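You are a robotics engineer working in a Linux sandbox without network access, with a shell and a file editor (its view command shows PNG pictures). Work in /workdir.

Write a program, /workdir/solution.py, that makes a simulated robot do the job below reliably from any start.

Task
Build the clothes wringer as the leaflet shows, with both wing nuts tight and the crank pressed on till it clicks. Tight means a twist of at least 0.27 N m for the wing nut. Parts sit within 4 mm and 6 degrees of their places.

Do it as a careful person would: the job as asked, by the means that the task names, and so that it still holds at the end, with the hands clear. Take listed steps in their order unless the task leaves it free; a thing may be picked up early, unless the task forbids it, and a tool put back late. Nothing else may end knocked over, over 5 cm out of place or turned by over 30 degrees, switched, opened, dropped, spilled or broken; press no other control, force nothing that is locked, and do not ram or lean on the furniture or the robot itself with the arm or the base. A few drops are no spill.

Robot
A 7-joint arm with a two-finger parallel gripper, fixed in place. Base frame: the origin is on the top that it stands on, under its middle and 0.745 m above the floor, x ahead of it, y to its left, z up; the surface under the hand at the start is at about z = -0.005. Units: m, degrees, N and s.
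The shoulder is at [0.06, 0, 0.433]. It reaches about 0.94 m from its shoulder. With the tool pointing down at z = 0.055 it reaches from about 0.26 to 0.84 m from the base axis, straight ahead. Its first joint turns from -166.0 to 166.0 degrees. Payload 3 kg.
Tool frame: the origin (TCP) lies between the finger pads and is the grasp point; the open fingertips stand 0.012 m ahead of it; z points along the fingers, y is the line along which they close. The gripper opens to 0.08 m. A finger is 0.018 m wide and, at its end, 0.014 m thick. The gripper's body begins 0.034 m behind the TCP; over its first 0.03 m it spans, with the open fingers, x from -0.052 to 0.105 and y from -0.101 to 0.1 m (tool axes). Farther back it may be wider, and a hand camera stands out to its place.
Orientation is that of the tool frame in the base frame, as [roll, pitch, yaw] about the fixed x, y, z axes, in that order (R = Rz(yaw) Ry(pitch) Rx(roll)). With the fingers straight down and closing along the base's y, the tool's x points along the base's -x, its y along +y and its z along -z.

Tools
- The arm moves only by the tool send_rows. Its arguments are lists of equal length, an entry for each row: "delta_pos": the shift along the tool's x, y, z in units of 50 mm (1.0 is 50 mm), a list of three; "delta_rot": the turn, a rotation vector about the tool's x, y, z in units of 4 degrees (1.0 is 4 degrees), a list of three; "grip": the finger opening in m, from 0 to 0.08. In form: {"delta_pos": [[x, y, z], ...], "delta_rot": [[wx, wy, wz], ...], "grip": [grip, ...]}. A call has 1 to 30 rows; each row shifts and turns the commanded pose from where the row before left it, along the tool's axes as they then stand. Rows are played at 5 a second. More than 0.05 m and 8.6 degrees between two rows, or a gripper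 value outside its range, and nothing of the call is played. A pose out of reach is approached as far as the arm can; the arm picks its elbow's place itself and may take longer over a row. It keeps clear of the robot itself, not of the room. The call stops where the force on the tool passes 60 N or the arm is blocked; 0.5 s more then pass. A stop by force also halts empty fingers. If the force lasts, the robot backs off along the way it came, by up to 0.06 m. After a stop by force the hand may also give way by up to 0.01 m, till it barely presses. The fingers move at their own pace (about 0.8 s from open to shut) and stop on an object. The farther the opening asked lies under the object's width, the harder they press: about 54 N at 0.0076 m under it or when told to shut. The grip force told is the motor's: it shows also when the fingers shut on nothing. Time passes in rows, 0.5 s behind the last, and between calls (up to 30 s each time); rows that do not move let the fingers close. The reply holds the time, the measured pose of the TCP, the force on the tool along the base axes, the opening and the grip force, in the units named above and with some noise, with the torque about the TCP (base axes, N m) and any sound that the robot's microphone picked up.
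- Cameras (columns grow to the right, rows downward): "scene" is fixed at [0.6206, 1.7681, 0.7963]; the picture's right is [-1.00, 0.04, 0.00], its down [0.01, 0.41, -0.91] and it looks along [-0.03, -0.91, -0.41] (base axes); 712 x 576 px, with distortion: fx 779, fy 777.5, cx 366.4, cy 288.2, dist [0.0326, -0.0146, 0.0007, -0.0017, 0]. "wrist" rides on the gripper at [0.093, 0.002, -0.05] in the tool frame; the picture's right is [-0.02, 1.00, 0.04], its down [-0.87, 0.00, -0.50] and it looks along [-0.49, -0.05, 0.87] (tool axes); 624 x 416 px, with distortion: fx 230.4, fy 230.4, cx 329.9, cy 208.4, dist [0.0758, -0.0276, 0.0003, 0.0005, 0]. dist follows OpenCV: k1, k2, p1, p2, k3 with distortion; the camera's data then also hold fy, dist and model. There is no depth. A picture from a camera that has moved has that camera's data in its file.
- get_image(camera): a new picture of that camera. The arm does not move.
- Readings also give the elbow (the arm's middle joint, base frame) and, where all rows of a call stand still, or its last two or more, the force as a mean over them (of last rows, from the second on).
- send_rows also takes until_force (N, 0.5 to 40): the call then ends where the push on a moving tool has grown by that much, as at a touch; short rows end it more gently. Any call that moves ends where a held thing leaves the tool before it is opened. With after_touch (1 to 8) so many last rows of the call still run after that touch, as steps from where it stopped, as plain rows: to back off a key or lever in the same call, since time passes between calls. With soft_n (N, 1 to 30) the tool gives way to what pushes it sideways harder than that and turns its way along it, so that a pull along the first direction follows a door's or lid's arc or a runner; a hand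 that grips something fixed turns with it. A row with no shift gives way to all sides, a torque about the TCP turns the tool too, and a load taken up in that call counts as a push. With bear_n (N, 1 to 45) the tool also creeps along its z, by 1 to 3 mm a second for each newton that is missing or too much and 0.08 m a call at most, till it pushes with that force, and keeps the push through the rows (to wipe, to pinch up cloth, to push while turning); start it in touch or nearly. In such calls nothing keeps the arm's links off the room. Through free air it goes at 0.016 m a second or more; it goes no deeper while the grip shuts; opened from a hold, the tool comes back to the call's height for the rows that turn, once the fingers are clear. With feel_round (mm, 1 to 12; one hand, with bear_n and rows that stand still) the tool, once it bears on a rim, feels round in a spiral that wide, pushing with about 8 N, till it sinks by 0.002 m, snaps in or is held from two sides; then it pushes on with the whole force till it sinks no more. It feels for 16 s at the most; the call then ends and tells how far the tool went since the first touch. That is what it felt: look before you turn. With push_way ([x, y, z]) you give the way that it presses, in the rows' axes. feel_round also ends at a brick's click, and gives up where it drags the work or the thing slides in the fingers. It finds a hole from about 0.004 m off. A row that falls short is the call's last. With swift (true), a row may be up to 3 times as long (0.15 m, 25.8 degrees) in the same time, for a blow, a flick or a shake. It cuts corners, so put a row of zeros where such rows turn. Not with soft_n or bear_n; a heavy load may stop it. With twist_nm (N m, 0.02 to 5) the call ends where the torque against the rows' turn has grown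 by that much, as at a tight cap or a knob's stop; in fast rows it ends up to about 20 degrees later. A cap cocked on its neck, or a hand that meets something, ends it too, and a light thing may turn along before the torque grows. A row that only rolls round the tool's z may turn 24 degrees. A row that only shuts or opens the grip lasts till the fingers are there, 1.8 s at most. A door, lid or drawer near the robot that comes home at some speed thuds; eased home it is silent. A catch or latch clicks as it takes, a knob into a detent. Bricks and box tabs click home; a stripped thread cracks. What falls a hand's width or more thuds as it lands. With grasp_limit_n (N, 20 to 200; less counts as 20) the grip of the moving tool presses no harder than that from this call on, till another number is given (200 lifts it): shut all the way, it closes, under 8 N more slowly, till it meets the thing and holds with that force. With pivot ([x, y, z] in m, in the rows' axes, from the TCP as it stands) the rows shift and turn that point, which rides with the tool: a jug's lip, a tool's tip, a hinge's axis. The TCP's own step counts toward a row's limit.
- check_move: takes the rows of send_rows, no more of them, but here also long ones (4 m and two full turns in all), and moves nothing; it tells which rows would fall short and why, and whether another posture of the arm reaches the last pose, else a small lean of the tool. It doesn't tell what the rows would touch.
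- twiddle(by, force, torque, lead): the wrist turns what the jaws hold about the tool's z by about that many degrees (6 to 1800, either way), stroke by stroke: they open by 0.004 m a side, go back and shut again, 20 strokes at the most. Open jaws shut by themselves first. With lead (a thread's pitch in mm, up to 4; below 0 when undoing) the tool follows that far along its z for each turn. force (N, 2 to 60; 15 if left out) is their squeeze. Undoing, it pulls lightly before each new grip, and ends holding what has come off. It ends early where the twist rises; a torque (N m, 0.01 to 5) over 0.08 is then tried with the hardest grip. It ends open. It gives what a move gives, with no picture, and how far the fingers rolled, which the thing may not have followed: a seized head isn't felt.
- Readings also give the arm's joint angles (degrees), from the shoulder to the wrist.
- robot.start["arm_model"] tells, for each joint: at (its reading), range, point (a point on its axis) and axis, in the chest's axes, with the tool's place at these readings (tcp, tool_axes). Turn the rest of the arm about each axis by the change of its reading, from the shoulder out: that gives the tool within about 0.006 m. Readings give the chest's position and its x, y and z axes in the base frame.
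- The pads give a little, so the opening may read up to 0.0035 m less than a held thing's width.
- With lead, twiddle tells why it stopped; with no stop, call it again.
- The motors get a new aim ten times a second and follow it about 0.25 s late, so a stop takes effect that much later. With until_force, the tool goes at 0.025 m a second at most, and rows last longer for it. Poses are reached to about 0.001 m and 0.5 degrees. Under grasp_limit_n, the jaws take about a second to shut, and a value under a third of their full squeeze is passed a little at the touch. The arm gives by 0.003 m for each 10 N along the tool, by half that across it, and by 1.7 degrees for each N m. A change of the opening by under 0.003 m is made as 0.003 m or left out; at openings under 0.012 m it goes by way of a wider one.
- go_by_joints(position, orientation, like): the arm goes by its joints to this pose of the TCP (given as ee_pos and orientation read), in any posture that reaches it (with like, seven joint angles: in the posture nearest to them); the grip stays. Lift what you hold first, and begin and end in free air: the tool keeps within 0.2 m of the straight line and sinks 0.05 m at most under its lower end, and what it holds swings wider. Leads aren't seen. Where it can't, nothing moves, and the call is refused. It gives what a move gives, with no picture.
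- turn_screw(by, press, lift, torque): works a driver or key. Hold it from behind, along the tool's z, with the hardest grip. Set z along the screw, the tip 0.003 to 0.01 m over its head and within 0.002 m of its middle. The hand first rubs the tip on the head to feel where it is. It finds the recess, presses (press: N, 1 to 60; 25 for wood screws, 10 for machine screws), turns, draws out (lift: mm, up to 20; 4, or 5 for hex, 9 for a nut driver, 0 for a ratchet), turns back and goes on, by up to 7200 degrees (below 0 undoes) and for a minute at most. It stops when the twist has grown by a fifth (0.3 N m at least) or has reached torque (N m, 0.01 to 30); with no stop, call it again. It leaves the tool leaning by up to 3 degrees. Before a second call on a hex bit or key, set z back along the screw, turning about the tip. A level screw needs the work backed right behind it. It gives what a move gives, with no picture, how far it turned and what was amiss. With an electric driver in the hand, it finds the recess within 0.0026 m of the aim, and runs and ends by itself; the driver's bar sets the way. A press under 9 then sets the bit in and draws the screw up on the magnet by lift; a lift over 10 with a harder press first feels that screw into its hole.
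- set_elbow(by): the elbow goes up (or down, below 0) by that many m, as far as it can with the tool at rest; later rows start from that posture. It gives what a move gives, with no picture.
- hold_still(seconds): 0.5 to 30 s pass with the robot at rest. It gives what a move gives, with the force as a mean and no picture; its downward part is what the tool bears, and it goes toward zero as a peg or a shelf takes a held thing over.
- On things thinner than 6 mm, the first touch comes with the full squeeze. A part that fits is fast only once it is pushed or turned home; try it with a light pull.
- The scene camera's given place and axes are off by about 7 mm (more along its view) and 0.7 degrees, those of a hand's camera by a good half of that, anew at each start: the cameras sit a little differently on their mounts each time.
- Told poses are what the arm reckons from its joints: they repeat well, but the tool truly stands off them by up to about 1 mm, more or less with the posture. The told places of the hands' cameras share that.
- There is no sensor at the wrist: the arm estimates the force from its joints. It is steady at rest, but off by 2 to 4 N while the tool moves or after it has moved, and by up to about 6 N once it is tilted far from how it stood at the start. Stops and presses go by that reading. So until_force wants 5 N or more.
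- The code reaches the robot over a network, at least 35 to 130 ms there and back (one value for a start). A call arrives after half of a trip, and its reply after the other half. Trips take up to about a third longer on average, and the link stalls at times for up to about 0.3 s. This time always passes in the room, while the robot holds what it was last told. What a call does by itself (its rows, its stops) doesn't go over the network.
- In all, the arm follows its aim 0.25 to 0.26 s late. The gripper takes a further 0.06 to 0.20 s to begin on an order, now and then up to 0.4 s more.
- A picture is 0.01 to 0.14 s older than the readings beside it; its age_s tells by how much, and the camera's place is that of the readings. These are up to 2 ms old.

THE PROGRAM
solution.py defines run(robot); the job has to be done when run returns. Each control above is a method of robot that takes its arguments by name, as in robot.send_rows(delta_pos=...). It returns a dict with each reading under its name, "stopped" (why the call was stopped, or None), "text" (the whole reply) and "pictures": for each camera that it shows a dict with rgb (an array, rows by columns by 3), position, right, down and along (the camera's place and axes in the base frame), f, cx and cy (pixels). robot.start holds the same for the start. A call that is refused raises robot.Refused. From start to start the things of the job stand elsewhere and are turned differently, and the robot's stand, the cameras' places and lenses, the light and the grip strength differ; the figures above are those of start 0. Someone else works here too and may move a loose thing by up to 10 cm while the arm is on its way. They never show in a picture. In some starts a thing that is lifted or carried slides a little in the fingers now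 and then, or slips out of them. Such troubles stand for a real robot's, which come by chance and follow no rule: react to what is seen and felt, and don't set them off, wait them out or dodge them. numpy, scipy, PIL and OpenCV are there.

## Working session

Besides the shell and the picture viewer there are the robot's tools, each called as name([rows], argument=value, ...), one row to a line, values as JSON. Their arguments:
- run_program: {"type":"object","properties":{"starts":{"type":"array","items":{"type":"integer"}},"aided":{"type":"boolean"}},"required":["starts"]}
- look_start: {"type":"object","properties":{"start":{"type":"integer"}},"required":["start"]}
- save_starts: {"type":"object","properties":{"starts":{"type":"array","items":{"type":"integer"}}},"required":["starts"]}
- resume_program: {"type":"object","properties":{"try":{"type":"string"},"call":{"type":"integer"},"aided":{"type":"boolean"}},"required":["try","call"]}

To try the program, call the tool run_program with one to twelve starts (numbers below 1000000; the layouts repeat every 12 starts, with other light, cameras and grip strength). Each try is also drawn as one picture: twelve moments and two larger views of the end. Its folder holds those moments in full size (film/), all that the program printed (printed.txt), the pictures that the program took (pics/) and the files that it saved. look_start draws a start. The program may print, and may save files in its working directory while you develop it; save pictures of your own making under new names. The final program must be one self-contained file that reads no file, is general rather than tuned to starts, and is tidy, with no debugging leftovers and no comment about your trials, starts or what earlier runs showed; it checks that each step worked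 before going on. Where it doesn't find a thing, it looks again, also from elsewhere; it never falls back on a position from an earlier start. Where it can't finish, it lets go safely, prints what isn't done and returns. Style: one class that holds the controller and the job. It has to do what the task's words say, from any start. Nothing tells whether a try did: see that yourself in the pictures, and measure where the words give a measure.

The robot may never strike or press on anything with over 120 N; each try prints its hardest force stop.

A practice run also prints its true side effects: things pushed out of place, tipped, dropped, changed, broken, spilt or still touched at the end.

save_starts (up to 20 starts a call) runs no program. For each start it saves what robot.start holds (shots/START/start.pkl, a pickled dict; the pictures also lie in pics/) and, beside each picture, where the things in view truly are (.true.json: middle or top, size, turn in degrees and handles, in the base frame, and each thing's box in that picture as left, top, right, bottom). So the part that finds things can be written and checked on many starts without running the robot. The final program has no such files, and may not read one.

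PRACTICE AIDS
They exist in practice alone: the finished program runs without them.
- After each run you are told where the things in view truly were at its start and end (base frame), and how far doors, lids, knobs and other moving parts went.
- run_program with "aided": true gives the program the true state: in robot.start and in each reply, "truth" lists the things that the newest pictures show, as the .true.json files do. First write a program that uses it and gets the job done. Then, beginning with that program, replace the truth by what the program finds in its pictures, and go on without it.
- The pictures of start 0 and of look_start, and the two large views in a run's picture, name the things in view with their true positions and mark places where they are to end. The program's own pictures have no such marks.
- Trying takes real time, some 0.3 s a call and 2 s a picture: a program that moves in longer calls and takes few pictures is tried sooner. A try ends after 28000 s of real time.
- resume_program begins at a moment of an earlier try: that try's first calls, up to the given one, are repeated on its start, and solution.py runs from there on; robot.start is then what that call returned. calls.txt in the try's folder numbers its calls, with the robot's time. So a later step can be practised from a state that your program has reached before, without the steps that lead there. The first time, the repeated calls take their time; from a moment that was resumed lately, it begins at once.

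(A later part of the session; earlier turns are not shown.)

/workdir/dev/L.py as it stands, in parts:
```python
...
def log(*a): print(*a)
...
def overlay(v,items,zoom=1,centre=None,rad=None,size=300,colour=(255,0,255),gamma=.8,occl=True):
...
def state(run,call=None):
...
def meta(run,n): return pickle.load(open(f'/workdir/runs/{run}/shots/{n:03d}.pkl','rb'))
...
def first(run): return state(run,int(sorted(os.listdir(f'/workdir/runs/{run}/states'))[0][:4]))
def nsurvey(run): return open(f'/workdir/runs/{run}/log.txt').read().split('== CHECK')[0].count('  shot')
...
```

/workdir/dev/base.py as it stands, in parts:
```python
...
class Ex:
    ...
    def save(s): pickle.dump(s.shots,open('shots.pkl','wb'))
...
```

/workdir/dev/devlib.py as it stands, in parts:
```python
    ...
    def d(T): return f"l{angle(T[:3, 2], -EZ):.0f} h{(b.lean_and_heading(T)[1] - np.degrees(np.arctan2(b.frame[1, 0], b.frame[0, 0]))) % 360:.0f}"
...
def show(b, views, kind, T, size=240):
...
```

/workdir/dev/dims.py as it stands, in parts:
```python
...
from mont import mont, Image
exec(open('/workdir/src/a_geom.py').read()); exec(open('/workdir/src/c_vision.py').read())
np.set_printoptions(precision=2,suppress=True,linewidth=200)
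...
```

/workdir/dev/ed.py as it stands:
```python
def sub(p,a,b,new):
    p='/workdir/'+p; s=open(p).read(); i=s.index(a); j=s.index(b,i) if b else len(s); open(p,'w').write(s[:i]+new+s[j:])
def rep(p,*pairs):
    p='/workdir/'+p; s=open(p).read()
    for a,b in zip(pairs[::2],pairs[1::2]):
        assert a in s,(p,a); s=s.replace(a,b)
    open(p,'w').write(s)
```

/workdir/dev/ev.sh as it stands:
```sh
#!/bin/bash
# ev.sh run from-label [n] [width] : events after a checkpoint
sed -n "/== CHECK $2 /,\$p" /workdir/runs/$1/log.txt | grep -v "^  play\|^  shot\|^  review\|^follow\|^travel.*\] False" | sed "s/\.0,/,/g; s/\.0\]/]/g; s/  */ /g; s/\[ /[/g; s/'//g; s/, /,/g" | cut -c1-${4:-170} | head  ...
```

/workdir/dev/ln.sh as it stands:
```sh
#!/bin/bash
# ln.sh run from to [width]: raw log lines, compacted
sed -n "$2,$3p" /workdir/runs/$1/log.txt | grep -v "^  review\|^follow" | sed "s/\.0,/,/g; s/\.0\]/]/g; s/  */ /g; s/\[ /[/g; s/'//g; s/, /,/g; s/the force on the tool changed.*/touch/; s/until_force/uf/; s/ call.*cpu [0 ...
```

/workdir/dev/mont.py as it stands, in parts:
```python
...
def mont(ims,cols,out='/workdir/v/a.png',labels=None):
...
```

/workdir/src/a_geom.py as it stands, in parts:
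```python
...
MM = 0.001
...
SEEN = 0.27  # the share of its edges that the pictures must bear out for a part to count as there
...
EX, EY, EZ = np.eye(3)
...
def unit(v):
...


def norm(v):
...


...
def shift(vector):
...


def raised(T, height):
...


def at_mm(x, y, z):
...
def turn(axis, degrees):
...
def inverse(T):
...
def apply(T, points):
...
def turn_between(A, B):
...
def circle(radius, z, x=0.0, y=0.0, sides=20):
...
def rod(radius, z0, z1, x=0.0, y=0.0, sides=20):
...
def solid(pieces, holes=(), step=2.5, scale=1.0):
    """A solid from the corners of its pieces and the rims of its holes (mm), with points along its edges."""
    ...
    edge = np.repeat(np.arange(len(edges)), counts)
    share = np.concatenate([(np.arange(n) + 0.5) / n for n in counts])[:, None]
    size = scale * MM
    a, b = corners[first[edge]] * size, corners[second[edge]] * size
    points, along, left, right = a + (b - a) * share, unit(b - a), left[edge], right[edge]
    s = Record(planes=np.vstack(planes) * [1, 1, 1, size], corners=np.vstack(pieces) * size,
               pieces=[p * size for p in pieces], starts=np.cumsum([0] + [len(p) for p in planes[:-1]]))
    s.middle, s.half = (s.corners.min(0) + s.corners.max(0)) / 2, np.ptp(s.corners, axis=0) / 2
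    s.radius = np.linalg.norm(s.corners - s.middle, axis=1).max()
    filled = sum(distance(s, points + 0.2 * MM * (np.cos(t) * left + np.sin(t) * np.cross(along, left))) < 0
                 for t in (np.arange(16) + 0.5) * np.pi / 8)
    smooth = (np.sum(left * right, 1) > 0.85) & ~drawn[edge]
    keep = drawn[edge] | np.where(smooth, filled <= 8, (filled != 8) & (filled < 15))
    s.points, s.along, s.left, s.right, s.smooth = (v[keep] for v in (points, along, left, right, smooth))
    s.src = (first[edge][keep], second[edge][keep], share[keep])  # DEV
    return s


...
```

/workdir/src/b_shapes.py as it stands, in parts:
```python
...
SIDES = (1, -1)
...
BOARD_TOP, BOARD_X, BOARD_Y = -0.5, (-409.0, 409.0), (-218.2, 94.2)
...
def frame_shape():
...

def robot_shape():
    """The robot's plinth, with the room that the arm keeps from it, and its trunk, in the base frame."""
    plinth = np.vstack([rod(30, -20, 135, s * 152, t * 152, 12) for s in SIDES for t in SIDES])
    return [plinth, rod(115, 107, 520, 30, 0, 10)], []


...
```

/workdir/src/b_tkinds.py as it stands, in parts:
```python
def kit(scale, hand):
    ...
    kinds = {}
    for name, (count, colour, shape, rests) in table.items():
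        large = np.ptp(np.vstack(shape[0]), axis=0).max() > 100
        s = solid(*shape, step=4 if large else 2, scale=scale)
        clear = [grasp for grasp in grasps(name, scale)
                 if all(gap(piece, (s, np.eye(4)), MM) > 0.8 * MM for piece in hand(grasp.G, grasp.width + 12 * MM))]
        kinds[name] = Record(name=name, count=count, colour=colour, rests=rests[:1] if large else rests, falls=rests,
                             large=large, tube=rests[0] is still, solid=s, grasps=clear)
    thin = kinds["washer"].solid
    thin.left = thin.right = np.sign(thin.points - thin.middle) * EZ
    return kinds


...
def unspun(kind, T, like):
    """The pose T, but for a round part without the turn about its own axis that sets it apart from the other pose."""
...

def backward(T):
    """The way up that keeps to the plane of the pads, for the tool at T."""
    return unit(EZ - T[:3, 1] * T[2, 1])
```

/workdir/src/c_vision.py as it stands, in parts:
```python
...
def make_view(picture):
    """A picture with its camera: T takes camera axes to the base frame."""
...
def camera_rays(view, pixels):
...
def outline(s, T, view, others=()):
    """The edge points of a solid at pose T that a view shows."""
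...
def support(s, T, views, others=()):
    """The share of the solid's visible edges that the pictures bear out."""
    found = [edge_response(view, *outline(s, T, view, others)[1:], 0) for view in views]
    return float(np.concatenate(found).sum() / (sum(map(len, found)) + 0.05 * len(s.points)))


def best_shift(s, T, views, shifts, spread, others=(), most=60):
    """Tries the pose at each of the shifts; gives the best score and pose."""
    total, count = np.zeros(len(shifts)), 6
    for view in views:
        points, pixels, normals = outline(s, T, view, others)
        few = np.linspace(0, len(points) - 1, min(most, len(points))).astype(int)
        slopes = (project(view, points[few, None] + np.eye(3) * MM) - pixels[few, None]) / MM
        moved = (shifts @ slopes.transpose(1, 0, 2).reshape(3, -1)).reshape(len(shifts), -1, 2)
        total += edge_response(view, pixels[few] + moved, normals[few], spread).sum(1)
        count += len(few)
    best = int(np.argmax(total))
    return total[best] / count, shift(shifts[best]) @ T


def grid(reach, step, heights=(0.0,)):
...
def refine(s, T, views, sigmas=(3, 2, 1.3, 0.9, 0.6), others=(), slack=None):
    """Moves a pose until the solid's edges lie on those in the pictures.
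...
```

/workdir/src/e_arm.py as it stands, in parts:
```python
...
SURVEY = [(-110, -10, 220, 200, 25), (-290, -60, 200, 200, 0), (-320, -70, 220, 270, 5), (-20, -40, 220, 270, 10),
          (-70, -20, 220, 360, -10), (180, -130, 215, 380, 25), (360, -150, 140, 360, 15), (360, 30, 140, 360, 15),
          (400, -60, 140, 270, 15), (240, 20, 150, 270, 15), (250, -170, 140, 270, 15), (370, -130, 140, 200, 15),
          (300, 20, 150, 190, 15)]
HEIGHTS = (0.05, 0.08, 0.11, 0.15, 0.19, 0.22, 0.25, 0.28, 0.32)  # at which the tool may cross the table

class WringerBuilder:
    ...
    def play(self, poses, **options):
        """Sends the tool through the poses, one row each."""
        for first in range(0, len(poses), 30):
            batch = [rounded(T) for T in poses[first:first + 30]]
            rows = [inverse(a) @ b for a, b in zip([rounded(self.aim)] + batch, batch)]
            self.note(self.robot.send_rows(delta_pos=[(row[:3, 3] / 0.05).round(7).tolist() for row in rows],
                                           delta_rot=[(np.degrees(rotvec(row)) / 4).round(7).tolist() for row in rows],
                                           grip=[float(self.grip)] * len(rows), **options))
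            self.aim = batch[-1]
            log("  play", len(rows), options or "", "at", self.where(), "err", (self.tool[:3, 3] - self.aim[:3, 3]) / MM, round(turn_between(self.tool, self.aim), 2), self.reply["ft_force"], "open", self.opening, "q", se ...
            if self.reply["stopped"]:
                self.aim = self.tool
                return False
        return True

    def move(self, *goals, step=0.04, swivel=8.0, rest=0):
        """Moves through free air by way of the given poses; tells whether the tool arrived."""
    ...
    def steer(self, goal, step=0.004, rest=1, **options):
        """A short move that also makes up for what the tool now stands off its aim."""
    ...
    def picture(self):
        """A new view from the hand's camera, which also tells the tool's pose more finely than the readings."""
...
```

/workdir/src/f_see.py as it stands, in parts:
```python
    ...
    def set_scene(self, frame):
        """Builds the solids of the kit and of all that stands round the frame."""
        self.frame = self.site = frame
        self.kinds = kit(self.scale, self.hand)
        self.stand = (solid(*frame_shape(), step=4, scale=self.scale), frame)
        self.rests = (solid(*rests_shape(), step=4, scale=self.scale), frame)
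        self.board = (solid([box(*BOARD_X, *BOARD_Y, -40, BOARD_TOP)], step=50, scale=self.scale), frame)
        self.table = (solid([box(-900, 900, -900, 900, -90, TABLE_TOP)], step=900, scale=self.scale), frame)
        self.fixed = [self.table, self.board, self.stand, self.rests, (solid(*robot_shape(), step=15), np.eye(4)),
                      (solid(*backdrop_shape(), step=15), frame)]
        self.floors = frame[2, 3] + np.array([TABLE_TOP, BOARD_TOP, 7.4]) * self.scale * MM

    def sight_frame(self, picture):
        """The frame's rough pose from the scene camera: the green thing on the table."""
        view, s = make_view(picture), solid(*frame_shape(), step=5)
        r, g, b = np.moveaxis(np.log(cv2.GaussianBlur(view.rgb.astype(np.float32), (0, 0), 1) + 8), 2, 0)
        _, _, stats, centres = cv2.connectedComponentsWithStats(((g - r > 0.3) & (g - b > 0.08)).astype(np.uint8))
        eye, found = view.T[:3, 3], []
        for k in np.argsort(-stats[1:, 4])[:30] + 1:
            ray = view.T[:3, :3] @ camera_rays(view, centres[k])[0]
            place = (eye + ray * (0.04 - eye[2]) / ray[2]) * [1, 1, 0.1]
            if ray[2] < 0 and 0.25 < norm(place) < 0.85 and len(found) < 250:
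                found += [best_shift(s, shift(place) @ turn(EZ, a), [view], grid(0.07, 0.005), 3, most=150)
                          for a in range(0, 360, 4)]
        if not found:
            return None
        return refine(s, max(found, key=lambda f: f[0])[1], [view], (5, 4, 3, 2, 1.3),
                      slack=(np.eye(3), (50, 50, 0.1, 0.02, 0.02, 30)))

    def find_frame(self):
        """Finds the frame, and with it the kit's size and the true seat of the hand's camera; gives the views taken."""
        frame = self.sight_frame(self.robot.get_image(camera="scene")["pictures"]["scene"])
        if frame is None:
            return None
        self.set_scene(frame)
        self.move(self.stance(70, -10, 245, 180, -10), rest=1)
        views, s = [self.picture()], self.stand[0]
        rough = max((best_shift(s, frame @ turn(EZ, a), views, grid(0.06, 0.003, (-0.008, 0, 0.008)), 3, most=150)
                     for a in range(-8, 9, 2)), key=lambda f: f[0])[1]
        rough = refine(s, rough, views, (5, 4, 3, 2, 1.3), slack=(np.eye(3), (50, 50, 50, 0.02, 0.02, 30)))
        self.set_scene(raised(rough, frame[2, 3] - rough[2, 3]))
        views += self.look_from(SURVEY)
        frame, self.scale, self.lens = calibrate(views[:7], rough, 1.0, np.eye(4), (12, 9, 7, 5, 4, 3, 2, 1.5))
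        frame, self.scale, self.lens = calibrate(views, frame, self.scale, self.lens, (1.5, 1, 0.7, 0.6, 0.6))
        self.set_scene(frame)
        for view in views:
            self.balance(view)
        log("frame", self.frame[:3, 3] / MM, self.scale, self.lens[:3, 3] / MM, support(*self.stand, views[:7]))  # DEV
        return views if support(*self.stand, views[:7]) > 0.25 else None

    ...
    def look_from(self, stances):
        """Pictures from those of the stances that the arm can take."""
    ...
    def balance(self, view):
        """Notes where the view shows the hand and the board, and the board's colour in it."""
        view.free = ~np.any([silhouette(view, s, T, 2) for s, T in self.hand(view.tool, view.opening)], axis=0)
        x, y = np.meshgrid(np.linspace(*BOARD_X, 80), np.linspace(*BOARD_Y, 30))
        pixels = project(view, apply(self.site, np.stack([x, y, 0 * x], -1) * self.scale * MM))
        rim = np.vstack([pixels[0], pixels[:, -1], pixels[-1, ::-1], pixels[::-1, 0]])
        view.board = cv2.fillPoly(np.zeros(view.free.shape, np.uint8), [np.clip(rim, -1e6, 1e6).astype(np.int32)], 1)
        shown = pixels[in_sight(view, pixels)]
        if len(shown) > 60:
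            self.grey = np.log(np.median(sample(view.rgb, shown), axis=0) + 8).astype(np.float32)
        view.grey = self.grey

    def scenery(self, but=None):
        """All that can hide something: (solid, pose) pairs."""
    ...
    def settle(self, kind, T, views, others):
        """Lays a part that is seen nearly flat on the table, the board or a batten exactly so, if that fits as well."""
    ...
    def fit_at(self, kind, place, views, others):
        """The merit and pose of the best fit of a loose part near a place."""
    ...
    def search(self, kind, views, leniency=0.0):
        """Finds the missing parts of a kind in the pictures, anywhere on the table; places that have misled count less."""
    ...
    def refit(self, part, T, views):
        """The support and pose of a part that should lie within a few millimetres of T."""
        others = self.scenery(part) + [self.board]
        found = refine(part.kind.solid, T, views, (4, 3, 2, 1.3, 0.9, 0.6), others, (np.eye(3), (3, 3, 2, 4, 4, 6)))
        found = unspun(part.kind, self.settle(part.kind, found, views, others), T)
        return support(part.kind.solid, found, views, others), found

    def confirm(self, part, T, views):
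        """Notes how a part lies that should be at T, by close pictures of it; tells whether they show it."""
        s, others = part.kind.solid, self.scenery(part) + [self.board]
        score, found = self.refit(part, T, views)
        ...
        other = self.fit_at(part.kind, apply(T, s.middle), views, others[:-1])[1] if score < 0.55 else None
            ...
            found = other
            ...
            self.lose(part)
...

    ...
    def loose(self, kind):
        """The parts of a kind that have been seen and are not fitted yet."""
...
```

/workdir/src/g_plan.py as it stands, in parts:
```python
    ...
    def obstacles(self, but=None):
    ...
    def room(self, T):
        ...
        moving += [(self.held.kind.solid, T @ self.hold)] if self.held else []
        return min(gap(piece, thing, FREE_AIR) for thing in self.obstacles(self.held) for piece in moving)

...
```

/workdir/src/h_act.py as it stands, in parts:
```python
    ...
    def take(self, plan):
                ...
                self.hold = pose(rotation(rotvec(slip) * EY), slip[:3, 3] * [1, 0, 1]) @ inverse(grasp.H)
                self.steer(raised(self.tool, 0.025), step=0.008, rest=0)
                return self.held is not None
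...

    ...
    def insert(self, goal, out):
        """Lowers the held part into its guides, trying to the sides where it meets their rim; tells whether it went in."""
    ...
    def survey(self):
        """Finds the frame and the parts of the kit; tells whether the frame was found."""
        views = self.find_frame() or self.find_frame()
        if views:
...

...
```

View /workdir/v/a.png

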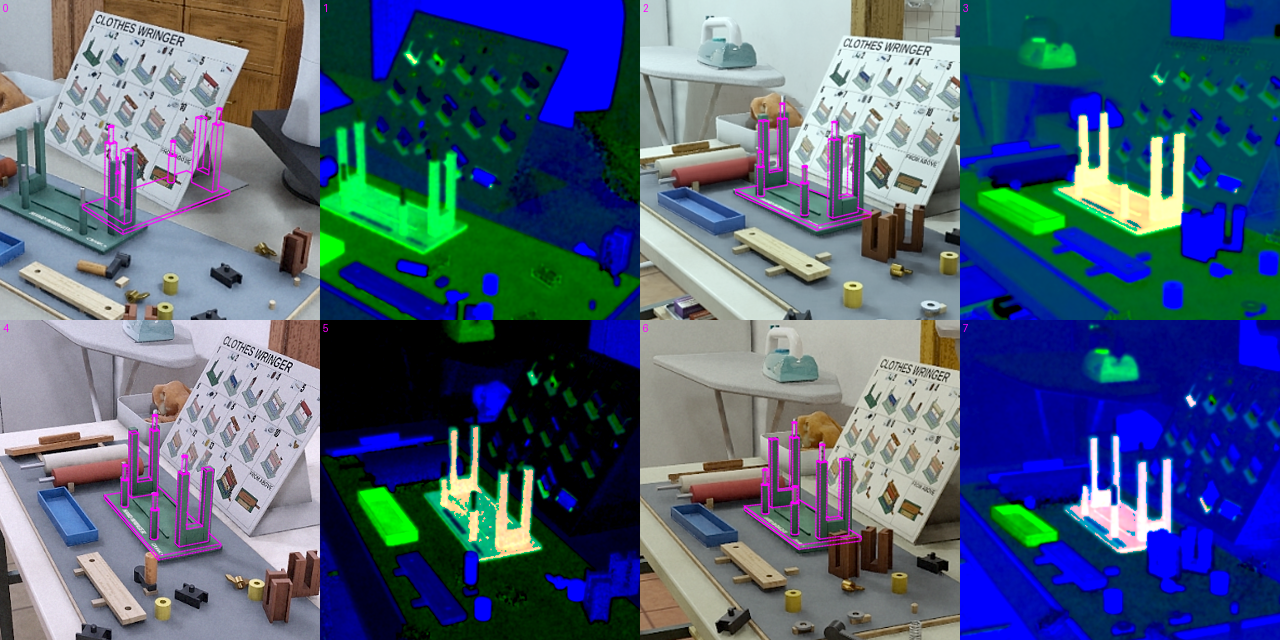

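```bash
cd /workdir && python - <<'EOF'
import sys; sys.path.insert(0,'dev')
from ed import *
sub('src/f_see.py','    def sight_frame','        views += self.look_from(SURVEY)','''    def approach_frame(self, attempt):
        """Goes over the frame, as the scene camera or, failing that, a look round shows it; gives a view from there."""
        def over(place):
            heading = np.degrees(np.arctan2(place[1], place[0])) - 90
            self.move(raised(self.aim, LOOKOUT - self.aim[2, 3]),
                      shift(np.r_[place[:2], LOOKOUT]) @ turn(EZ, heading) @ at_mm(-70, 0, 0) @ turn(EY, 170), rest=1)
            return self.picture()

        if attempt:
            view = over(0.55 * turn(EZ, 120 - 40 * attempt)[:3, 0])
        else:
            view = make_view(self.robot.start["pictures"]["scene"])
        score, frame = sight_frame(view)
        return over(frame[:3, 3]) if score > SEEN else None

    def find_frame(self, attempt):
        """Finds the frame, and with it the kit's size and the true seat of the hand's camera; gives the views taken."""
        views = [self.approach_frame(attempt)]
        score, rough = sight_frame(views[0]) if views[0] else (0, None)
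        log("sighted", score)  # DEV
        if score < SEEN:
            return None
        self.scale = 1.0
        self.set_scene(rough)
''')
s=open('src/d_find.py').read()
s+='''

def sight_frame(view):
    """The support and rough pose of the frame in one view: the green thing on the table."""
    s = solid(*frame_shape(), step=5)
    r, g, b = np.moveaxis(np.log(cv2.GaussianBlur(view.rgb.astype(np.float32), (0, 0), 1) + 8), 2, 0)
    eye, places = view.T[:3, 3], []
    for green, blue in ((0.3, -0.08), (0.3, 0.08), (0.18, 0.0), (0.4, 0.25)):
        _, _, stats, centres = cv2.connectedComponentsWithStats(((g - r > green) & (b - g < blue)).astype(np.uint8))
        for k in np.argsort(-stats[1:, 4])[:4] + 1:
            ray = view.T[:3, :3] @ camera_rays(view, centres[k])[0]
            place = (eye + ray * (0.04 - eye[2]) / ray[2]) * [1, 1, 0.1]
            if ray[2] < 0 and 0.3 < norm(place) < 0.85 and stats[k, 4] > 80 and all(norm(place - p) > 0.04 for p in places):
                places.append(place)
    shifts = grid(0.11, 0.006)
    rough = sorted((best_shift(s, shift(place) @ turn(EZ, a), [view], shifts, 3, most=150)
                    for place in places for a in range(0, 360, 4)), key=lambda f: -f[0])
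    fits = [refine(s, best_shift(s, T, [view], shifts / 3, 3, most=150)[1], [view], (5, 4, 3, 2, 1.3),
                   slack=(np.eye(3), (50, 50, 3, 0.02, 0.02, 30))) for _, T in rough[:12]]
    return max(((support(s, T, [view]), T) for T in fits), key=lambda f: f[0], default=(0, None))
'''
open('src/d_find.py','w').write(s)
rep('src/e_arm.py','''HEIGHTS = (0.05''','''LOOKOUT = 0.28  # the height from which the frame is looked for
HEIGHTS = (0.05''','''        self.balance(view)
        view.id''','''        self.balance(view)
        view.id''',
'''            if self.reply["stopped"]:
                self.aim''','''            if self.reply["stopped"] or "out of reach" in self.reply["text"] or norm((self.tool - self.aim)[:3, 3]) > 0.03:
                log("SHORT", [l for l in self.reply["text"].splitlines() if "reach" in l]) if not self.reply["stopped"] else 0  # DEV
                self.aim''')
rep('src/f_see.py','''        x, y = np.meshgrid(np.linspace(*BOARD_X, 80)''','''        if self.site is None:
            return
        x, y = np.meshgrid(np.linspace(*BOARD_X, 80)''')
EOF
cat > dev/t_sf.py <<'EOF'
from L import *
ref={k%12:first(f'025_start{k}').site for k in range(24,36) if k!=34}; ref[10]=first('024_start10').site
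R=[]
if sys.argv[1]=='s':
  for k in [34]+list(range(100,139)):
    st=pickle.load(open(f'/workdir/shots/{k}/start.pkl','rb')); t=time.time()
    sc,F=sight_frame(make_view(st['pictures']['scene']))
    R.append(f"{k}: {norm((F-ref[k%12])[:2,3])/MM:.0f}mm {turn_between(F,ref[k%12]):.0f}d {sc:.2f}" if F is not None else f'{k} NONE')
else:
  for run in sorted(glob.glob('/workdir/runs/02[45]_*')):
    run=os.path.basename(run)
    if '34' in run: continue
    b=first(run)
    for n in (1,5):
        v=views(b,run,[n])[0]; v.T=v.told; t=time.time(); sc,F=sight_frame(v)
        R.append(f"{run[9:]}: {norm((F-b.site)[:2,3])/MM:.0f},{(F-b.site)[2,3]/MM:.0f}mm {turn_between(F,b.site):.0f}d {sc:.2f}" if F is not None else f'{run} NONE')
print(' | '.join(R),time.time()-t)
EOF
export OMP_NUM_THREADS=1 OPENBLAS_NUM_THREADS=1; python dev/t_sf.py s > /tmp/o1 2>&1 & python dev/t_sf.py w; wait; cat /tmp/o1
```

```text
0: 2,-5mm 0d 0.52 | 0: 2,-6mm 1d 0.54 | 1: 8,-15mm 1d 0.42 | 1: 8,-15mm 1d 0.48 | 10: 1,-7mm 0d 0.47 | 10: 2,-6mm 0d 0.55 | 11: 9,-9mm 0d 0.48 | 11: 4,-9mm 0d 0.55 | 14: 4,5mm 0d 0.49 | 14: 6,3mm 0d 0.57 | 3: 4,-0mm 0d 0.49 | 3: 4,-1mm 0d 0.57 | 4: 7,19mm 1d 0.48 | 4: 2,19mm 0d 0.55 | 6: 5,8mm 0d 0.47 | 6: 2,8mm 0d 0.58 | 7: 4,-5mm 0d 0.46 | 7: 3,-5mm 0d 0.55 | 8: 6,3mm 0d 0.52 | 8: 6,5mm 0d 0.57 | 24: 8,-5mm 0d 0.46 | 24: 6,-6mm 0d 0.53 | 25: 11,-8mm 1d 0.52 | 25: 11,-8mm 0d 0.56 | 26: 4,7mm 0d 0.48 | 26: 3,7mm 0d 0.54 | 27: 9,5mm 0d 0.48 | 27: 6,8mm 0d 0.57 | 28: 7,13mm 0d 0.46 | 28: 2,13mm 0d 0.55 | 29: 6,-10mm 1d 0.46 | 29: 2,-11mm 0d 0.55 | 30: 6,11mm 0d 0.48 | 30: 2,12mm 0d 0.53 | 31: 2,-5mm 0d 0.49 | 31: 3,-4mm 0d 0.55 | 32: 3,-6mm 0d 0.49 | 32: 0,-5mm 0d 0.57 | 33: 3,0mm 0d 0.52 | 33: 2,-0mm 0d 0.57 | 35: 3,-12mm 0d 0.49 | 35: 2,-11mm 0d 0.56 0.884796142578125
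34: 12mm 1d 0.57 | 100: 42mm 0d 0.53 | 101: 20mm 0d 0.57 | 102: 20mm 1d 0.51 | 103: 38mm 0d 0.51 | 104: 27mm 1d 0.51 | 105: 17mm 1d 0.55 | 106: 32mm 0d 0.50 | 107: 22mm 0d 0.54 | 108: 3mm 0d 0.56 | 109: 26mm 0d 0.55 | 110: 13mm 0d 0.53 | 111: 9mm 0d 0.51 | 112: 39mm 0d 0.52 | 113: 24mm 0d 0.56 | 114: 11mm 0d 0.55 | 115: 31mm 0d 0.51 | 116: 16mm 0d 0.48 | 117: 24mm 0d 0.51 | 118: 4mm 1d 0.51 | 119: 14mm 0d 0.52 | 120: 17mm 0d 0.52 | 121: 32mm 0d 0.55 | 122: 6mm 0d 0.56 | 123: 17mm 0d 0.51 | 124: 37mm 0d 0.51 | 125: 33mm 1d 0.57 | 126: 27mm 0d 0.55 | 127: 27mm 0d 0.53 | 128: 22mm 1d 0.49 | 129: 11mm 1d 0.47 | 130: 9mm 0d 0.51 | 131: 16mm 0d 0.55 | 132: 18mm 0d 0.56 | 133: 31mm 1d 0.54 | 134: 25mm 1d 0.57 | 135: 19mm 0d 0.51 | 136: 31mm 0d 0.52 | 137: 11mm 0d 0.55 | 138: 10mm 1d 0.45 0.8490452766418457
```

```bash
cd /workdir && python - <<'EOF'
import sys; sys.path.insert(0,'dev')
from ed import *
rep('src/d_find.py','''    """The support and rough pose of the frame in one view: the green thing on the table."""''','''    """The rough pose of the frame, the green thing on the table, in one view; None if it doesn't show."""''',
'''    return max(((support(s, T, [view]), T) for T in fits), key=lambda f: f[0], default=(0, None))''',
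'''    score, frame = max(((support(s, T, [view]), T) for T in fits), key=lambda f: f[0], default=(0, None))
    return frame if score > 0.33 else None''')
rep('src/f_see.py','''        score, frame = sight_frame(view)
        return over(frame[:3, 3]) if score > SEEN else None''','''        frame = sight_frame(view)
        return None if frame is None else over(frame[:3, 3])''',
'''        score, rough = sight_frame(views[0]) if views[0] else (0, None)
        log("sighted", score)  # DEV
        if score < SEEN:
            return None
        self.scale = 1.0
        self.set_scene(rough)
''','''        rough = views[0] and sight_frame(views[0])
        if rough is None:
            return None
        self.scale = 1.0
        self.set_scene(raised(rough, 5 * MM - rough[2, 3]))
''',
'''        self.floors = frame''','''        self.keep_out = (solid(*robot_shape(18), step=15), np.eye(4))
        self.floors = frame''','robot_shape(), step=15','robot_shape(0), step=15')
rep('src/b_shapes.py','''def robot_shape():
    """The robot's plinth, with the room that the arm keeps from it, and its trunk, in the base frame."""
    plinth = np.vstack([rod(30, -20''','''def robot_shape(margin):
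    """The robot's plinth, with a margin round it, and its trunk, in the base frame."""
    plinth = np.vstack([rod(30 + margin, -20''')
rep('src/g_plan.py','for thing in self.obstacles(self.held) for piece in moving','for thing in self.obstacles(self.held) + [self.keep_out] for piece in moving')
sub('src/b_tkinds.py','def backward(T):',None,'''def upward(T):
    """The way up for the tool at T; beside the robot's plinth it also leads away from that."""
    return unit(EZ + unit(T[:3, 3] * [1, 1, 0]) * (np.abs(T[:2, 3]).max() < 0.25))


def backward(T):
    """The way up that keeps to the plane of the pads."""
    return unit(upward(T) - T[:3, 1] * (T[:3, 1] @ upward(T)))
''')
rep('src/h_act.py','self.steer(raised(self.tool, 0.025), step=0.008, rest=0)','self.steer(shift(upward(at) * 0.025) @ self.tool, step=0.008, rest=0)',
'views = self.find_frame() or self.find_frame()','views = next(filter(None, map(self.find_frame, range(6))), None)')
EOF
bash dev/ev.sh 025_start35 7 70 150
```

```text
== CHECK 7 call 209 real 608 cpu 68 sim 425.3
plan spring moves 1 cost 6.5 at [459.6 -48.9 -9.8] up [-0. 0. 1.] l0 h212 > l0 h270 drop 0 w15 G[0. 0. 23.8] 
LOST spring
inspect spring 0.44 [0.4,0.4] moved [0.2 -0.2 -0. ] 0.0 TRUE[0.1 0.9 -0.5] tilt 0
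SEEK spring 4 [(np.float64(0.64),array([471.6,-88.8,-9.8]))]
plan spring moves 1 cost 6.2 at [471.6 -88.8 -9.8] up [0. 0. 1.] l0 h269 > l0 h270 drop 0 w15 G[0. 0. 23.8] 
inspect spring 0.43 [0.4,0.39] moved [0. -0.1 0. ] 0.0 TRUE[0.9 0.4 -0.5] tilt 0
took spring width 14.8 13.7 [-0.5 0.1 0.4] 57.3
SOUND 231 [heard: thud]
DROPPED spring 0.0 0.0137
SEEK spring 4 [(np.float64(0.39),array([222.4,-111. ,6.5]))]
plan spring moves 1 cost 6.5 at [459.3 -48.9 -9.8] up [-0. 0. 1.] l0 h212 > l0 h270 drop 0 w15 G[0. 0. 23.8] 
inspect spring 0.44 [0.4,0.39] moved [0. 0. -0.] 0.0 TRUE[0.1 0.9 -0.5] tilt 0
took spring width 14.8 13.4 [0. 0.2 -0.2] 56.7
SOUND 250 [heard: thud]
DROPPED spring 0.0 0.0134
SEEK spring 4 [(np.float64(0.61),array([340.3,-32.3,-0.5])),(np.float64(0.46),array([224.6,-110.9,6.6])),(np.float64(0.44),array([223.9,-111. ,6.5]))]
plan spring moves 1 cost 6.6 at [340.3 -32.3 -0.5] up [0. -0. 1.] l8 h85 > l8 h270 drop 0 w15 G[-0.6 0. 17.8] 
inspect spring 0.5 [0.52,0.4] moved [0.8 0.3 0. ] 0.0 TRUE[0.5 0.1 -0.1] tilt 0
took spring width 14.8 13.9 [-0.9 -0.1 -0.8] 57.1
left 0.6 of 9.4 [0. 0. 0.] TRUE[1.2 1.2 -0.8] tilt 0
seen spring 1 [0.54,0.54,0.54] [0. -0.1 1. ] 0.3 merit 0.15 seat TRUE[1. 1.5 -1.4] tilt 0
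== CHECK 8 call 275 real 744 cpu 84 sim 554.7
plan spring moves 2 cost 18.2 at [224.6 -110.9 6.6] up [-1. 0. -0.] l38 h264 > l34 h80 drop 0 w15 G[-9.5 0. 21.2] 
inspect spring 0.0 [0,0] moved [4.1 4.1 -26.4] 5.1 TRUE[0.5 -4.1 -25.9] tilt 90
LOST spring
SEEK spring 4 [(np.float64(0.26),array([222.8,-112. ,6.5]))]
SEEK spring 13 [(np.float64(0.26),array([225. ,-112. ,6.5]))]
NO PLAN spring
travel [-326.1 -104.5 220. ] None False
SEEK spring 12 [(np.float64(0.2),array([219. ,-111.7,6.6]))]
NO PLAN spring
SEEK spring 13 [(np.float64(0.26),array([223.7,-111.8,6.5]))]
plan spring moves 2 cost 18.1 at [223.7 -111.8 6.5] up [-1. 0. -0.] l38 h265 > l34 h80 drop 0 w15 G[-9.5 0. 21.2] 
inspect spring 0.0 [0,0] moved [3. 4.8 -28.7] 4.5 TRUE[0.5 -4.9 -28.2] tilt 90
LOST spring
SEEK spring 4 [(np.float64(0.33),array([142. ,112.8,3.1])),(np.float64(0.11),array([225.2,-112.4,6.5]))]
travel [-352.9 -58. 220. ] None False
SEEK spring 12 [(np.float64(0.12),array([225.3,-112.3,6.5]))]
plan spring moves 2 cost 18.3 at [225.3 -112.3 6.5] up [-1. 0. -0.] l38 h261 > l34 h80 drop 0 w15 G[-9.5 0. 21.2] 
inspect spring 0.0 [0,0] moved [4.4 3.3 -27.9] 3.4 TRUE[-0.5 -4.9 -27.7] tilt 90
LOST spring
SEEK spring 4 [(np.float64(0.32),array([143.3,108.3,1. ])),(np.float64(-0.05),array([225.6,-112.5,6.6]))]
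travel [-308. -102.9 220. ] None False
Traceback (most recent call last):
 File "solution.py",line 1875,in run
 seat.done = b.fit(seat)
 ~~~~~^^^^^^
 File "solution.py",line 1771,in fit
 self.hunt(seat.kind)
 ~~~~~~~~~^^^^^^^^^^^
 File "solution.py",line 1195,in hunt
 seek(self.look_from([(x + aside[0],y + aside[1],*rest) for x,y,*rest in SURVEY]),0.1 * self.rounds)
 ~~~~~~~~~~~~~~^^^^^^^^^^^^^^^^^^^^^^^^^^^^^^^^^^^^^^^^^^^^^^^^^^^^^^^^^^^^^^^^^
 File "solution.py",line 1013,in look_from
 return [self.picture() for stance in stances if self.travel(self.stance(*stance))]
 ~~~~~~~~~~~~^^
 File "solution.py",line 921,in picture
 picture = self.robot.get_image(camera="wrist")["pictures"]["wrist"]
 ~~~~~~~~~~~~~~~~~~~~^^^^^^^^^^^^^^^^
 File "solution.py",line 1845,in call
 if self.calls - _LAST[0] > _LAST[1]: _LAST[0] = 10**9; raise RuntimeError(step cap)
 ^^^^^^^^^^^^^^^^^^^^^^^^^^^^^^
RuntimeError: step cap
```

```bash
cd /workdir && sed -n "/== CHECK 8 /,\$p" runs/025_start35/log.txt | grep -E "^  shot|^inspect|^SEEK" | head -8 | cut -c1-40; cat > dev/e1.py <<'EOF'
from L import *
run='025_start35'; b=state(run)
n0=int(open(f'/workdir/runs/{run}/log.txt').read().split('== CHECK 8')[1].split('  shot ')[1].split()[0])
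V=views(b,run,list(range(n0,n0+6))); p=b.loose(b.kinds['spring'])[0]; s=p.kind.solid; c=apply(p.T,s.middle)
print(b.floors-b.frame[2,3], [ (t['centre'],apply(inverse(b.frame),t['centre'])/MM) for t in meta(run,n0)['truth'] if 'spring' in t['name']], apply(inverse(b.frame),c)/MM)
print([round(support(s,p.T,[v],b.scenery(p)+[b.board]),2) for v in V])
mont([overlay(v,[(s,p.T)] if k else [],centre=c,rad=.035,size=210) for k in (0,1) for v in V],6)
T=p.T; o=b.scenery(p)+[b.board]
T2=refine(s,T,V[:2],(4, 3, 2, 1.3, 0.9, 0.6), o, (np.eye(3), (3, 3, 2, 4, 4, 6))); print((T2-T)[:3,3]/MM,support(s,T2,V[:2],o))
T3=b.settle(p.kind,T2,V[:2],o); print((T3-T)[:3,3]/MM,support(s,T3,V[:2],o))
EOF
python dev/e1.py
```

```text
  shot 78 call 277 real 749 cpu 85 sim 5
  shot 79 call 280 real 752 cpu 85 sim 5
inspect spring 0.0 [0.0, 0.0] moved [  4
  shot 80 call 282 real 755 cpu 86 sim 5
  shot 81 call 284 real 758 cpu 86 sim 5
  shot 82 call 286 real 761 cpu 86 sim 5
  shot 83 call 288 real 765 cpu 86 sim 5
SEEK spring 4 [(np.float64(0.26), array(
[-0.01 -0.    0.01] [([0.423, 0.448, 0.014], array([ 222.47, -122.66,    6.85])), ([0.454, 0.279, 0.134], array([100.65,  -1.5 , 126.85]))] [ 223.56 -121.02    6.55]
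[0.21, 0.26, 0.21, 0.25, 0.13, 0.16]
[  4.26   4.08 -26.81] 0.0
[  4.26   4.08 -26.81] 0.0
```

View /workdir/v/a.png

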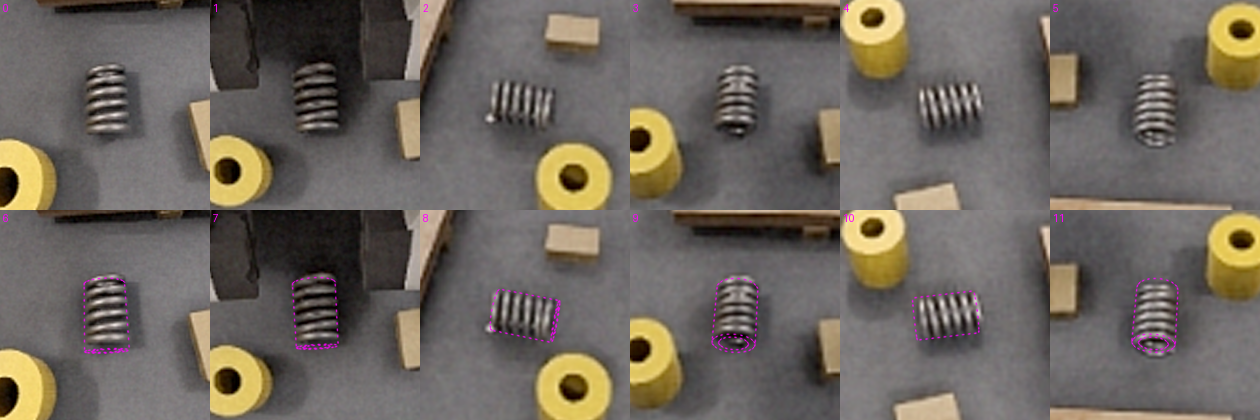

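```bash
cd /workdir && python - <<'EOF'
import sys; sys.path.insert(0,'dev')
from ed import *
rep('src/a_geom.py','''    s.radius = np.linalg.norm(s.corners - s.middle, axis=1).max()
''','''    s.radius, s.patterned = np.linalg.norm(s.corners - s.middle, axis=1).max(), s
''')
rep('src/b_tkinds.py','''    thin = kinds["washer"].solid
''','''    pieces, rims = table["spring"][2]
    coils = [(circle(7.1, z), side * EZ) for z in (4, 8.2, 12.4, 16.6) for side in SIDES]
    kinds["spring"].solid.patterned = solid(pieces, rims + coils, step=2, scale=scale)
    thin = kinds["washer"].solid
''')
rep('src/c_vision.py','''*outline(s, T, view, others)[1:], 0)''','''*outline(s.patterned, T, view, others)[1:], 0)''',
'''"""The share of the solid's visible edges that the pictures bear out."""''','''"""The share of the solid's visible edges, and of the pattern on it, that the pictures bear out."""''',
'''        points, pixels, normals = outline(s, T, view, others)
        few''','''        points, pixels, normals = outline(s.patterned, T, view, others)
        few''')
sub('src/f_see.py','''        others = self.scenery(part) + [self.board]
        found = refine''','    def confirm','''        kind, others = part.kind, self.scenery(part) + [self.board]
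        freely = refine(kind.solid, T, views, (4, 3, 2, 1.3, 0.9, 0.6), others, (np.eye(3), (3, 3, 2, 4, 4, 6)))
        fits = [unspun(kind, self.settle(kind, P, views, others), T) for P in (freely, T)]
        return max(((support(kind.solid, P, views, others), P) for P in fits), key=lambda f: f[0])

''')
EOF
cat > dev/e1.py <<'EOF'
from L import *
run='025_start35'; b=state(run); b.mirages=[]
V=views(b,run,list(range(78,97))); p=b.loose(b.kinds['spring'])[0]; s=p.kind.solid; c=np.array([0.423, 0.448, 0.014])
print([round(support(s,p.T,[v],b.scenery(p)+[b.board]),2) for v in V[:6]])
for W in (V[:2],V[2:6]):
    sc,T=b.refit(p,p.T,W); print(round(sc,2),(apply(T,s.middle)-c)/MM,np.degrees(np.arctan2(T[1,2],T[0,2])),T[2,2])
    sc,T=b.fit_at(p.kind,c,W,b.scenery(p)); print(round(sc,2),b.terms,(apply(T,s.middle)-c)/MM,np.degrees(np.arctan2(T[1,2],T[0,2])),T[2,2])
p.T=None; b.search(p.kind,V[6:]); print([(round(f[0],2),apply(inverse(b.site),f[1][:3,3])/MM) for f in b.found])
for run in ['024_start14','024_start4','024_start7','023_start2','025_start24','025_start25','025_start30']:
    b=first(run); b.mirages=[]; V=views(b,run,range(1,nsurvey(run)+1)); k=b.kinds['spring']; old=[p.T for p in b.loose(k)]
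    for p in b.loose(k): p.T=None
    b.search(k,V); print(run,[(round(float(f[0]),2),round(min(norm(apply(f[1],s.middle)-apply(T,s.middle)) for T in old)/MM)) for f in b.found])
EOF
python dev/e1.py; bash dev/ev.sh 025_start32 14 24 150
```

```text
[0.31, 0.35, 0.24, 0.25, 0.26, 0.18]
0.35 [-1.83 -0.72 -0.3 ] 49.17411634263565 -1.1110300216815362e-06
== CHECK 14 call 565 real 1851 cpu 80 sim 1097.9
plan shelf moves 1 cost 12.3 at [138.5 -187. 7. ] up [-0. -0. 1.] l13 h359 > l34 h360 drop 21 w35 G[0. -2.3 13.3] 
inspect shelf 0.7 [0.7] moved [-0.4 0.1 0.4] 0.6 TRUE[-0.3 -0.7 0.4] tilt 0
took shelf width 34.7 33.3 [0. -0.2 0.2] 30.6
DROPPED shelf 0.0 0.0333
SEEK shelf 4 [(np.float64(0.44),array([122.7,-229.2,1.3]))]
SEEK shelf 13 [(np.float64(0.33),array([178.1,-214. ,19.6]))]
NO PLAN shelf
SEEK shelf 13 []
NO PLAN shelf
SEEK shelf 13 [(np.float64(0.33),array([168. ,-217.2,17.4]))]
EXAMINE shelf 3
inspect shelf 0.21 [0.26,0.09,0.22] moved [0.4 4.4 -10.2] 15.8 TRUE[176.1 -183.7 -20.4] tilt 122
LOST shelf
NO PLAN shelf
SEEK shelf 4 [(np.float64(0.36),array([119.9,-213.1,9.9]))]
SEEK shelf 13 [(np.float64(0.32),array([129.6,-208. ,22.4]))]
EXAMINE shelf 3
inspect shelf 0.31 [0.32,0.18,0.37] moved [2.6 2.1 -4.8] 6.3 TRUE[134.5 -174.9 -10.4] tilt 122
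plan shelf moves 1 cost 13.7 at [129.6 -211.4 17.6] up [-0. -1. -0.2] l20 h182 > l32 h226 drop 0 w8 G[-69.9 -14.7 4.1] 
inspect shelf 0.39 [0.15,0.52] moved [2.4 2.9 -0.7] 2.6 TRUE[135.2 -178.6 -11.1] tilt 122
took shelf width 8.3 0.0 [-0.4 0.4 0.2] 24.1
Traceback (most recent call last):
 File "solution.py",line 1875,in runTraceback (most recent call last):
  File "/workdir/dev/e1.py", line 7, in <module>
    sc,T=b.fit_at(p.kind,c,W,b.scenery(p)); print(round(sc,2),b.terms,(apply(T,s.middle)-c)/MM,np.degrees(np.arctan2(T[1,2],T[0,2])),T[2,2])
                                                                       ~~~~~^^^^^^^^^^^^
  File "/workdir/src/a_geom.py", line 75, in apply
    return np.asarray(points, float) @ T[:3, :3].T + T[:3, 3]
                                       ~^^^^^^^^
TypeError: 'NoneType' object is not subscriptable
```

```bash
cd /workdir && n=$(grep -n "DROPPED shelf" runs/025_start32/log.txt | cut -d: -f1); bash dev/ln.sh 025_start32 $((n-9)) $((n+2)) 140; python - <<'EOF'
from PIL import Image
im=Image.open('runs/025_start32/film.png'); im.crop((0,600,1280,1000)).save('v/a.png')
EOF
```

```text
inspect shelf 0.7 [0.7] moved [-0.4 0.1 0.4] 0.6 TRUE[-0.3 -0.7 0.4] tilt 0
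 play 2 at [139.1 -193. 34.5] err [0. 0.4 0.5] 0.23 [1.3,1.3,-0.4] open 0.0452 q [13,60,21,89,-27,51,-82] 
 play 6 {uf: 9} at [138.3 -189.3 23.4] err [-0.1 -0.3 0.3] 0.42 [0,-0.6,-0.1] open 0.0452 q [14,61,20,89,-28,50,-82] 
 play 2 {uf: 9} at [138.8 -189. 21.1] err [-0.1 -0.3 0.8] 0.2 [0.9,-0.1,-0.4] open 0.0452 q [14,61,20,88,-28,50,-81] 
 play 2 {grasp_limit_n: 200} at [138.9 -189. 20.9] err [-0.2 -0.3 0.6] 0.12 [1.1,-0.1,-0.3] open 0.0333 q [14,61,20,88,-28,50,-81] 
took shelf width 34.7 33.3 [0. -0.2 0.2] 30.6
 play 6 at [139.3 -188.6 45.8] err [-0.8 -0.2 0.5] 0.12 [1.5,0.6,-1.9] open 0.0333 q [13,58,21,91,-27,51,-81] 
travel [0. -58.3 116.3] [110,153] False
DROPPED shelf 0.0 0.0333
 play 10 at [0.1 -80.2 150.3] err [-0.5 -0.2 0.9] 0.31 [0.7,-0.5,-0.1] open 0.0 q [3,44,19,96,-25,76,-96] stopped in row 10: the held thing 
 play 14 {uf: 10} at [0.2 -58. 116.5] err [-0.4 0. 0.2] 0.22 [0.9,0.8,0.3] open 0.0 q [2,46,18,100,-26,71,-94] 
```

View /workdir/v/a.png

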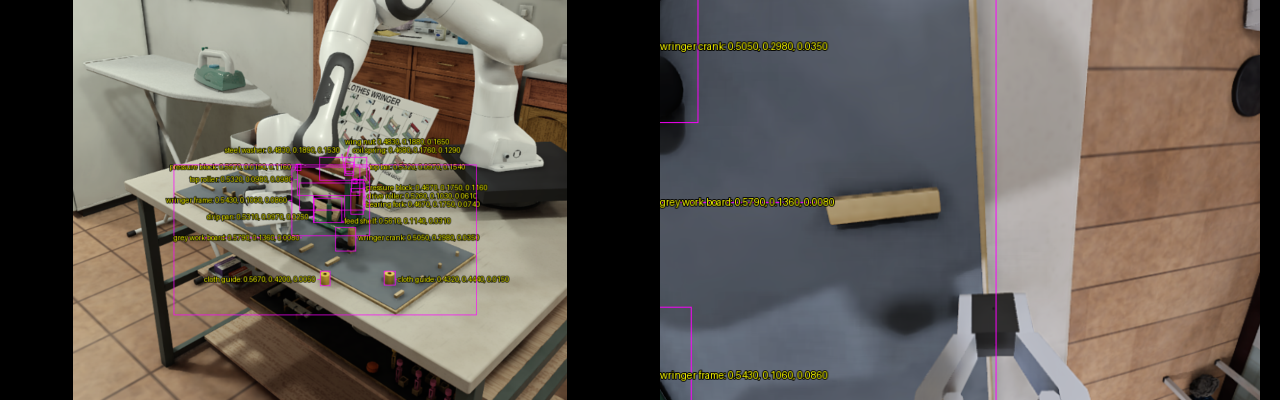

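```bash
cd /workdir && cat > dev/sl.py <<'EOF'
import re,glob,sys,numpy as np
for f in sorted(glob.glob(f'/workdir/runs/{sys.argv[1]}_*/log.txt')):
    out=[]; G=[]; plan=''; last=None; n=0
    for l in open(f):
        if l.startswith('plan'): plan=l; last=None
        if l.startswith('took'): G.append(float(l.split()[-1])); n=0
        if l.startswith('  play'): n+=1
        if l.startswith('hold'):
            m=re.findall(r'TRUE\[(.*?)\]',l); h=re.match(r'hold ([a-z ]+) ([\d.]+) \[(.*?)\] \[(.*?)\]',l)
            e=np.array(m[0].split(),float) if m else np.zeros(3); last=f"{h[1][:5]}#{len(G)} s{h[2]} z{e[2]:.0f} p{float(h[4].split()[1]):.0f}"
            if abs(e[2])>2.5 and float(h[2])<1.5: out.append('missed '+last)
        if l.startswith('SLID'): out.append(last)
        if l.startswith('DROPPED'): out.append(f'DROP {l.split()[1]}#{len(G)}'+('(pinch)' if 'PINCH' in plan else '')+f'@{n}')
    print(f.split('/')[-2].replace('_start',':'),'F%.0f'%np.median(G or [0]),' | '.join(out))
EOF
python dev/sl.py "02[345]"
```

```text
023:0 F54 
023:2 F41 bar#12 s8.5 z-2 p-0 | DROP nut#20@0 | shelf#24 s1.7 z-2 p-0 | shelf#27 s1.6 z-1 p0 | shelf#28 s1.9 z-1 p-0 | shelf#31 s2.3 z-1 p1 | shelf#38 s1.7 z-1 p-0
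023:5 F50 
023:9 F47 block#7 s6.6 z4 p-6 | bar#10 s13.6 z-2 p3 | DROP bar#10@3 | bar#11 s3.9 z5 p0 | DROP nut#17@0 | DROP nut#18@1 | DROP nut#19@0
024:0 F54 bar#11 s10.3 z0 p1 | missed bar#11 s1.3 z3 p-0 | bar#11 s2.0 z2 p-0
024:1 F31 
024:10 F55 DROP pan#1@1 | drive#5 s6.4 z4 p-1 | DROP washer#13@1 | crank#27 s4.4 z-1 p4
024:11 F62 
024:14 F35 bar#12 s8.7 z-1 p-0
024:3 F57 
024:4 F37 drive#4 s12.5 z2 p-5 | DROP spring#9@1 | DROP bar#11@1 | bar#12 s12.5 z4 p4 | DROP shelf#21@1
024:6 F39 DROP bar#11@0 | bar#12 s10.2 z-1 p2 | bar#13 s7.0 z7 p-0 | guide#23 s1.8 z-0 p3
024:7 F58 
024:8 F40 
025:24 F47 DROP bar#11(pinch)@0 | guide#22 s2.2 z1 p5
025:25 F60 pan#1 s10.3 z3 p-4 | fork#2 s4.9 z1 p-4 | block#7 s2.5 z1 p-4 | crank#22 s1.9 z-1 p-1
025:26 F59 fork#3 s4.0 z-1 p4 | block#9 s3.6 z1 p-4 | DROP bar#12(pinch)@1 | bar#13 s1.8 z2 p-0 | DROP nut#20@1 | DROP nut#22@0 | DROP nut#23@0 | DROP guide#28@1
025:27 F33 
025:28 F46 
025:29 F64 
025:30 F43 guide#22 s1.9 z0 p2 | guide#22 s10.9 z-0 p36 | guide#22 s7.9 z2 p-24 | guide#22 s4.8 z1 p-16 | crank#25 s1.6 z-0 p-1
025:31 F44 fork#2 s7.2 z1 p-6 | bar#13 s3.1 z-2 p0 | bar#14 s5.1 z5 p0 | nut#18 s1.6 z0 p-3 | crank#28 s1.8 z-1 p-2
025:32 F31 top r#5 s4.3 z3 p-1 | bar#10 s6.8 z3 p2 | DROP shelf#20@1
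025:33 F33 DROP bar#10(pinch)@0 | bar#11 s11.7 z-3 p4 | DROP nut#17@0
025:34 F0 
025:35 F57 pan#1 s9.1 z2 p-4 | DROP spring#10@1 | DROP spring#11@1
```

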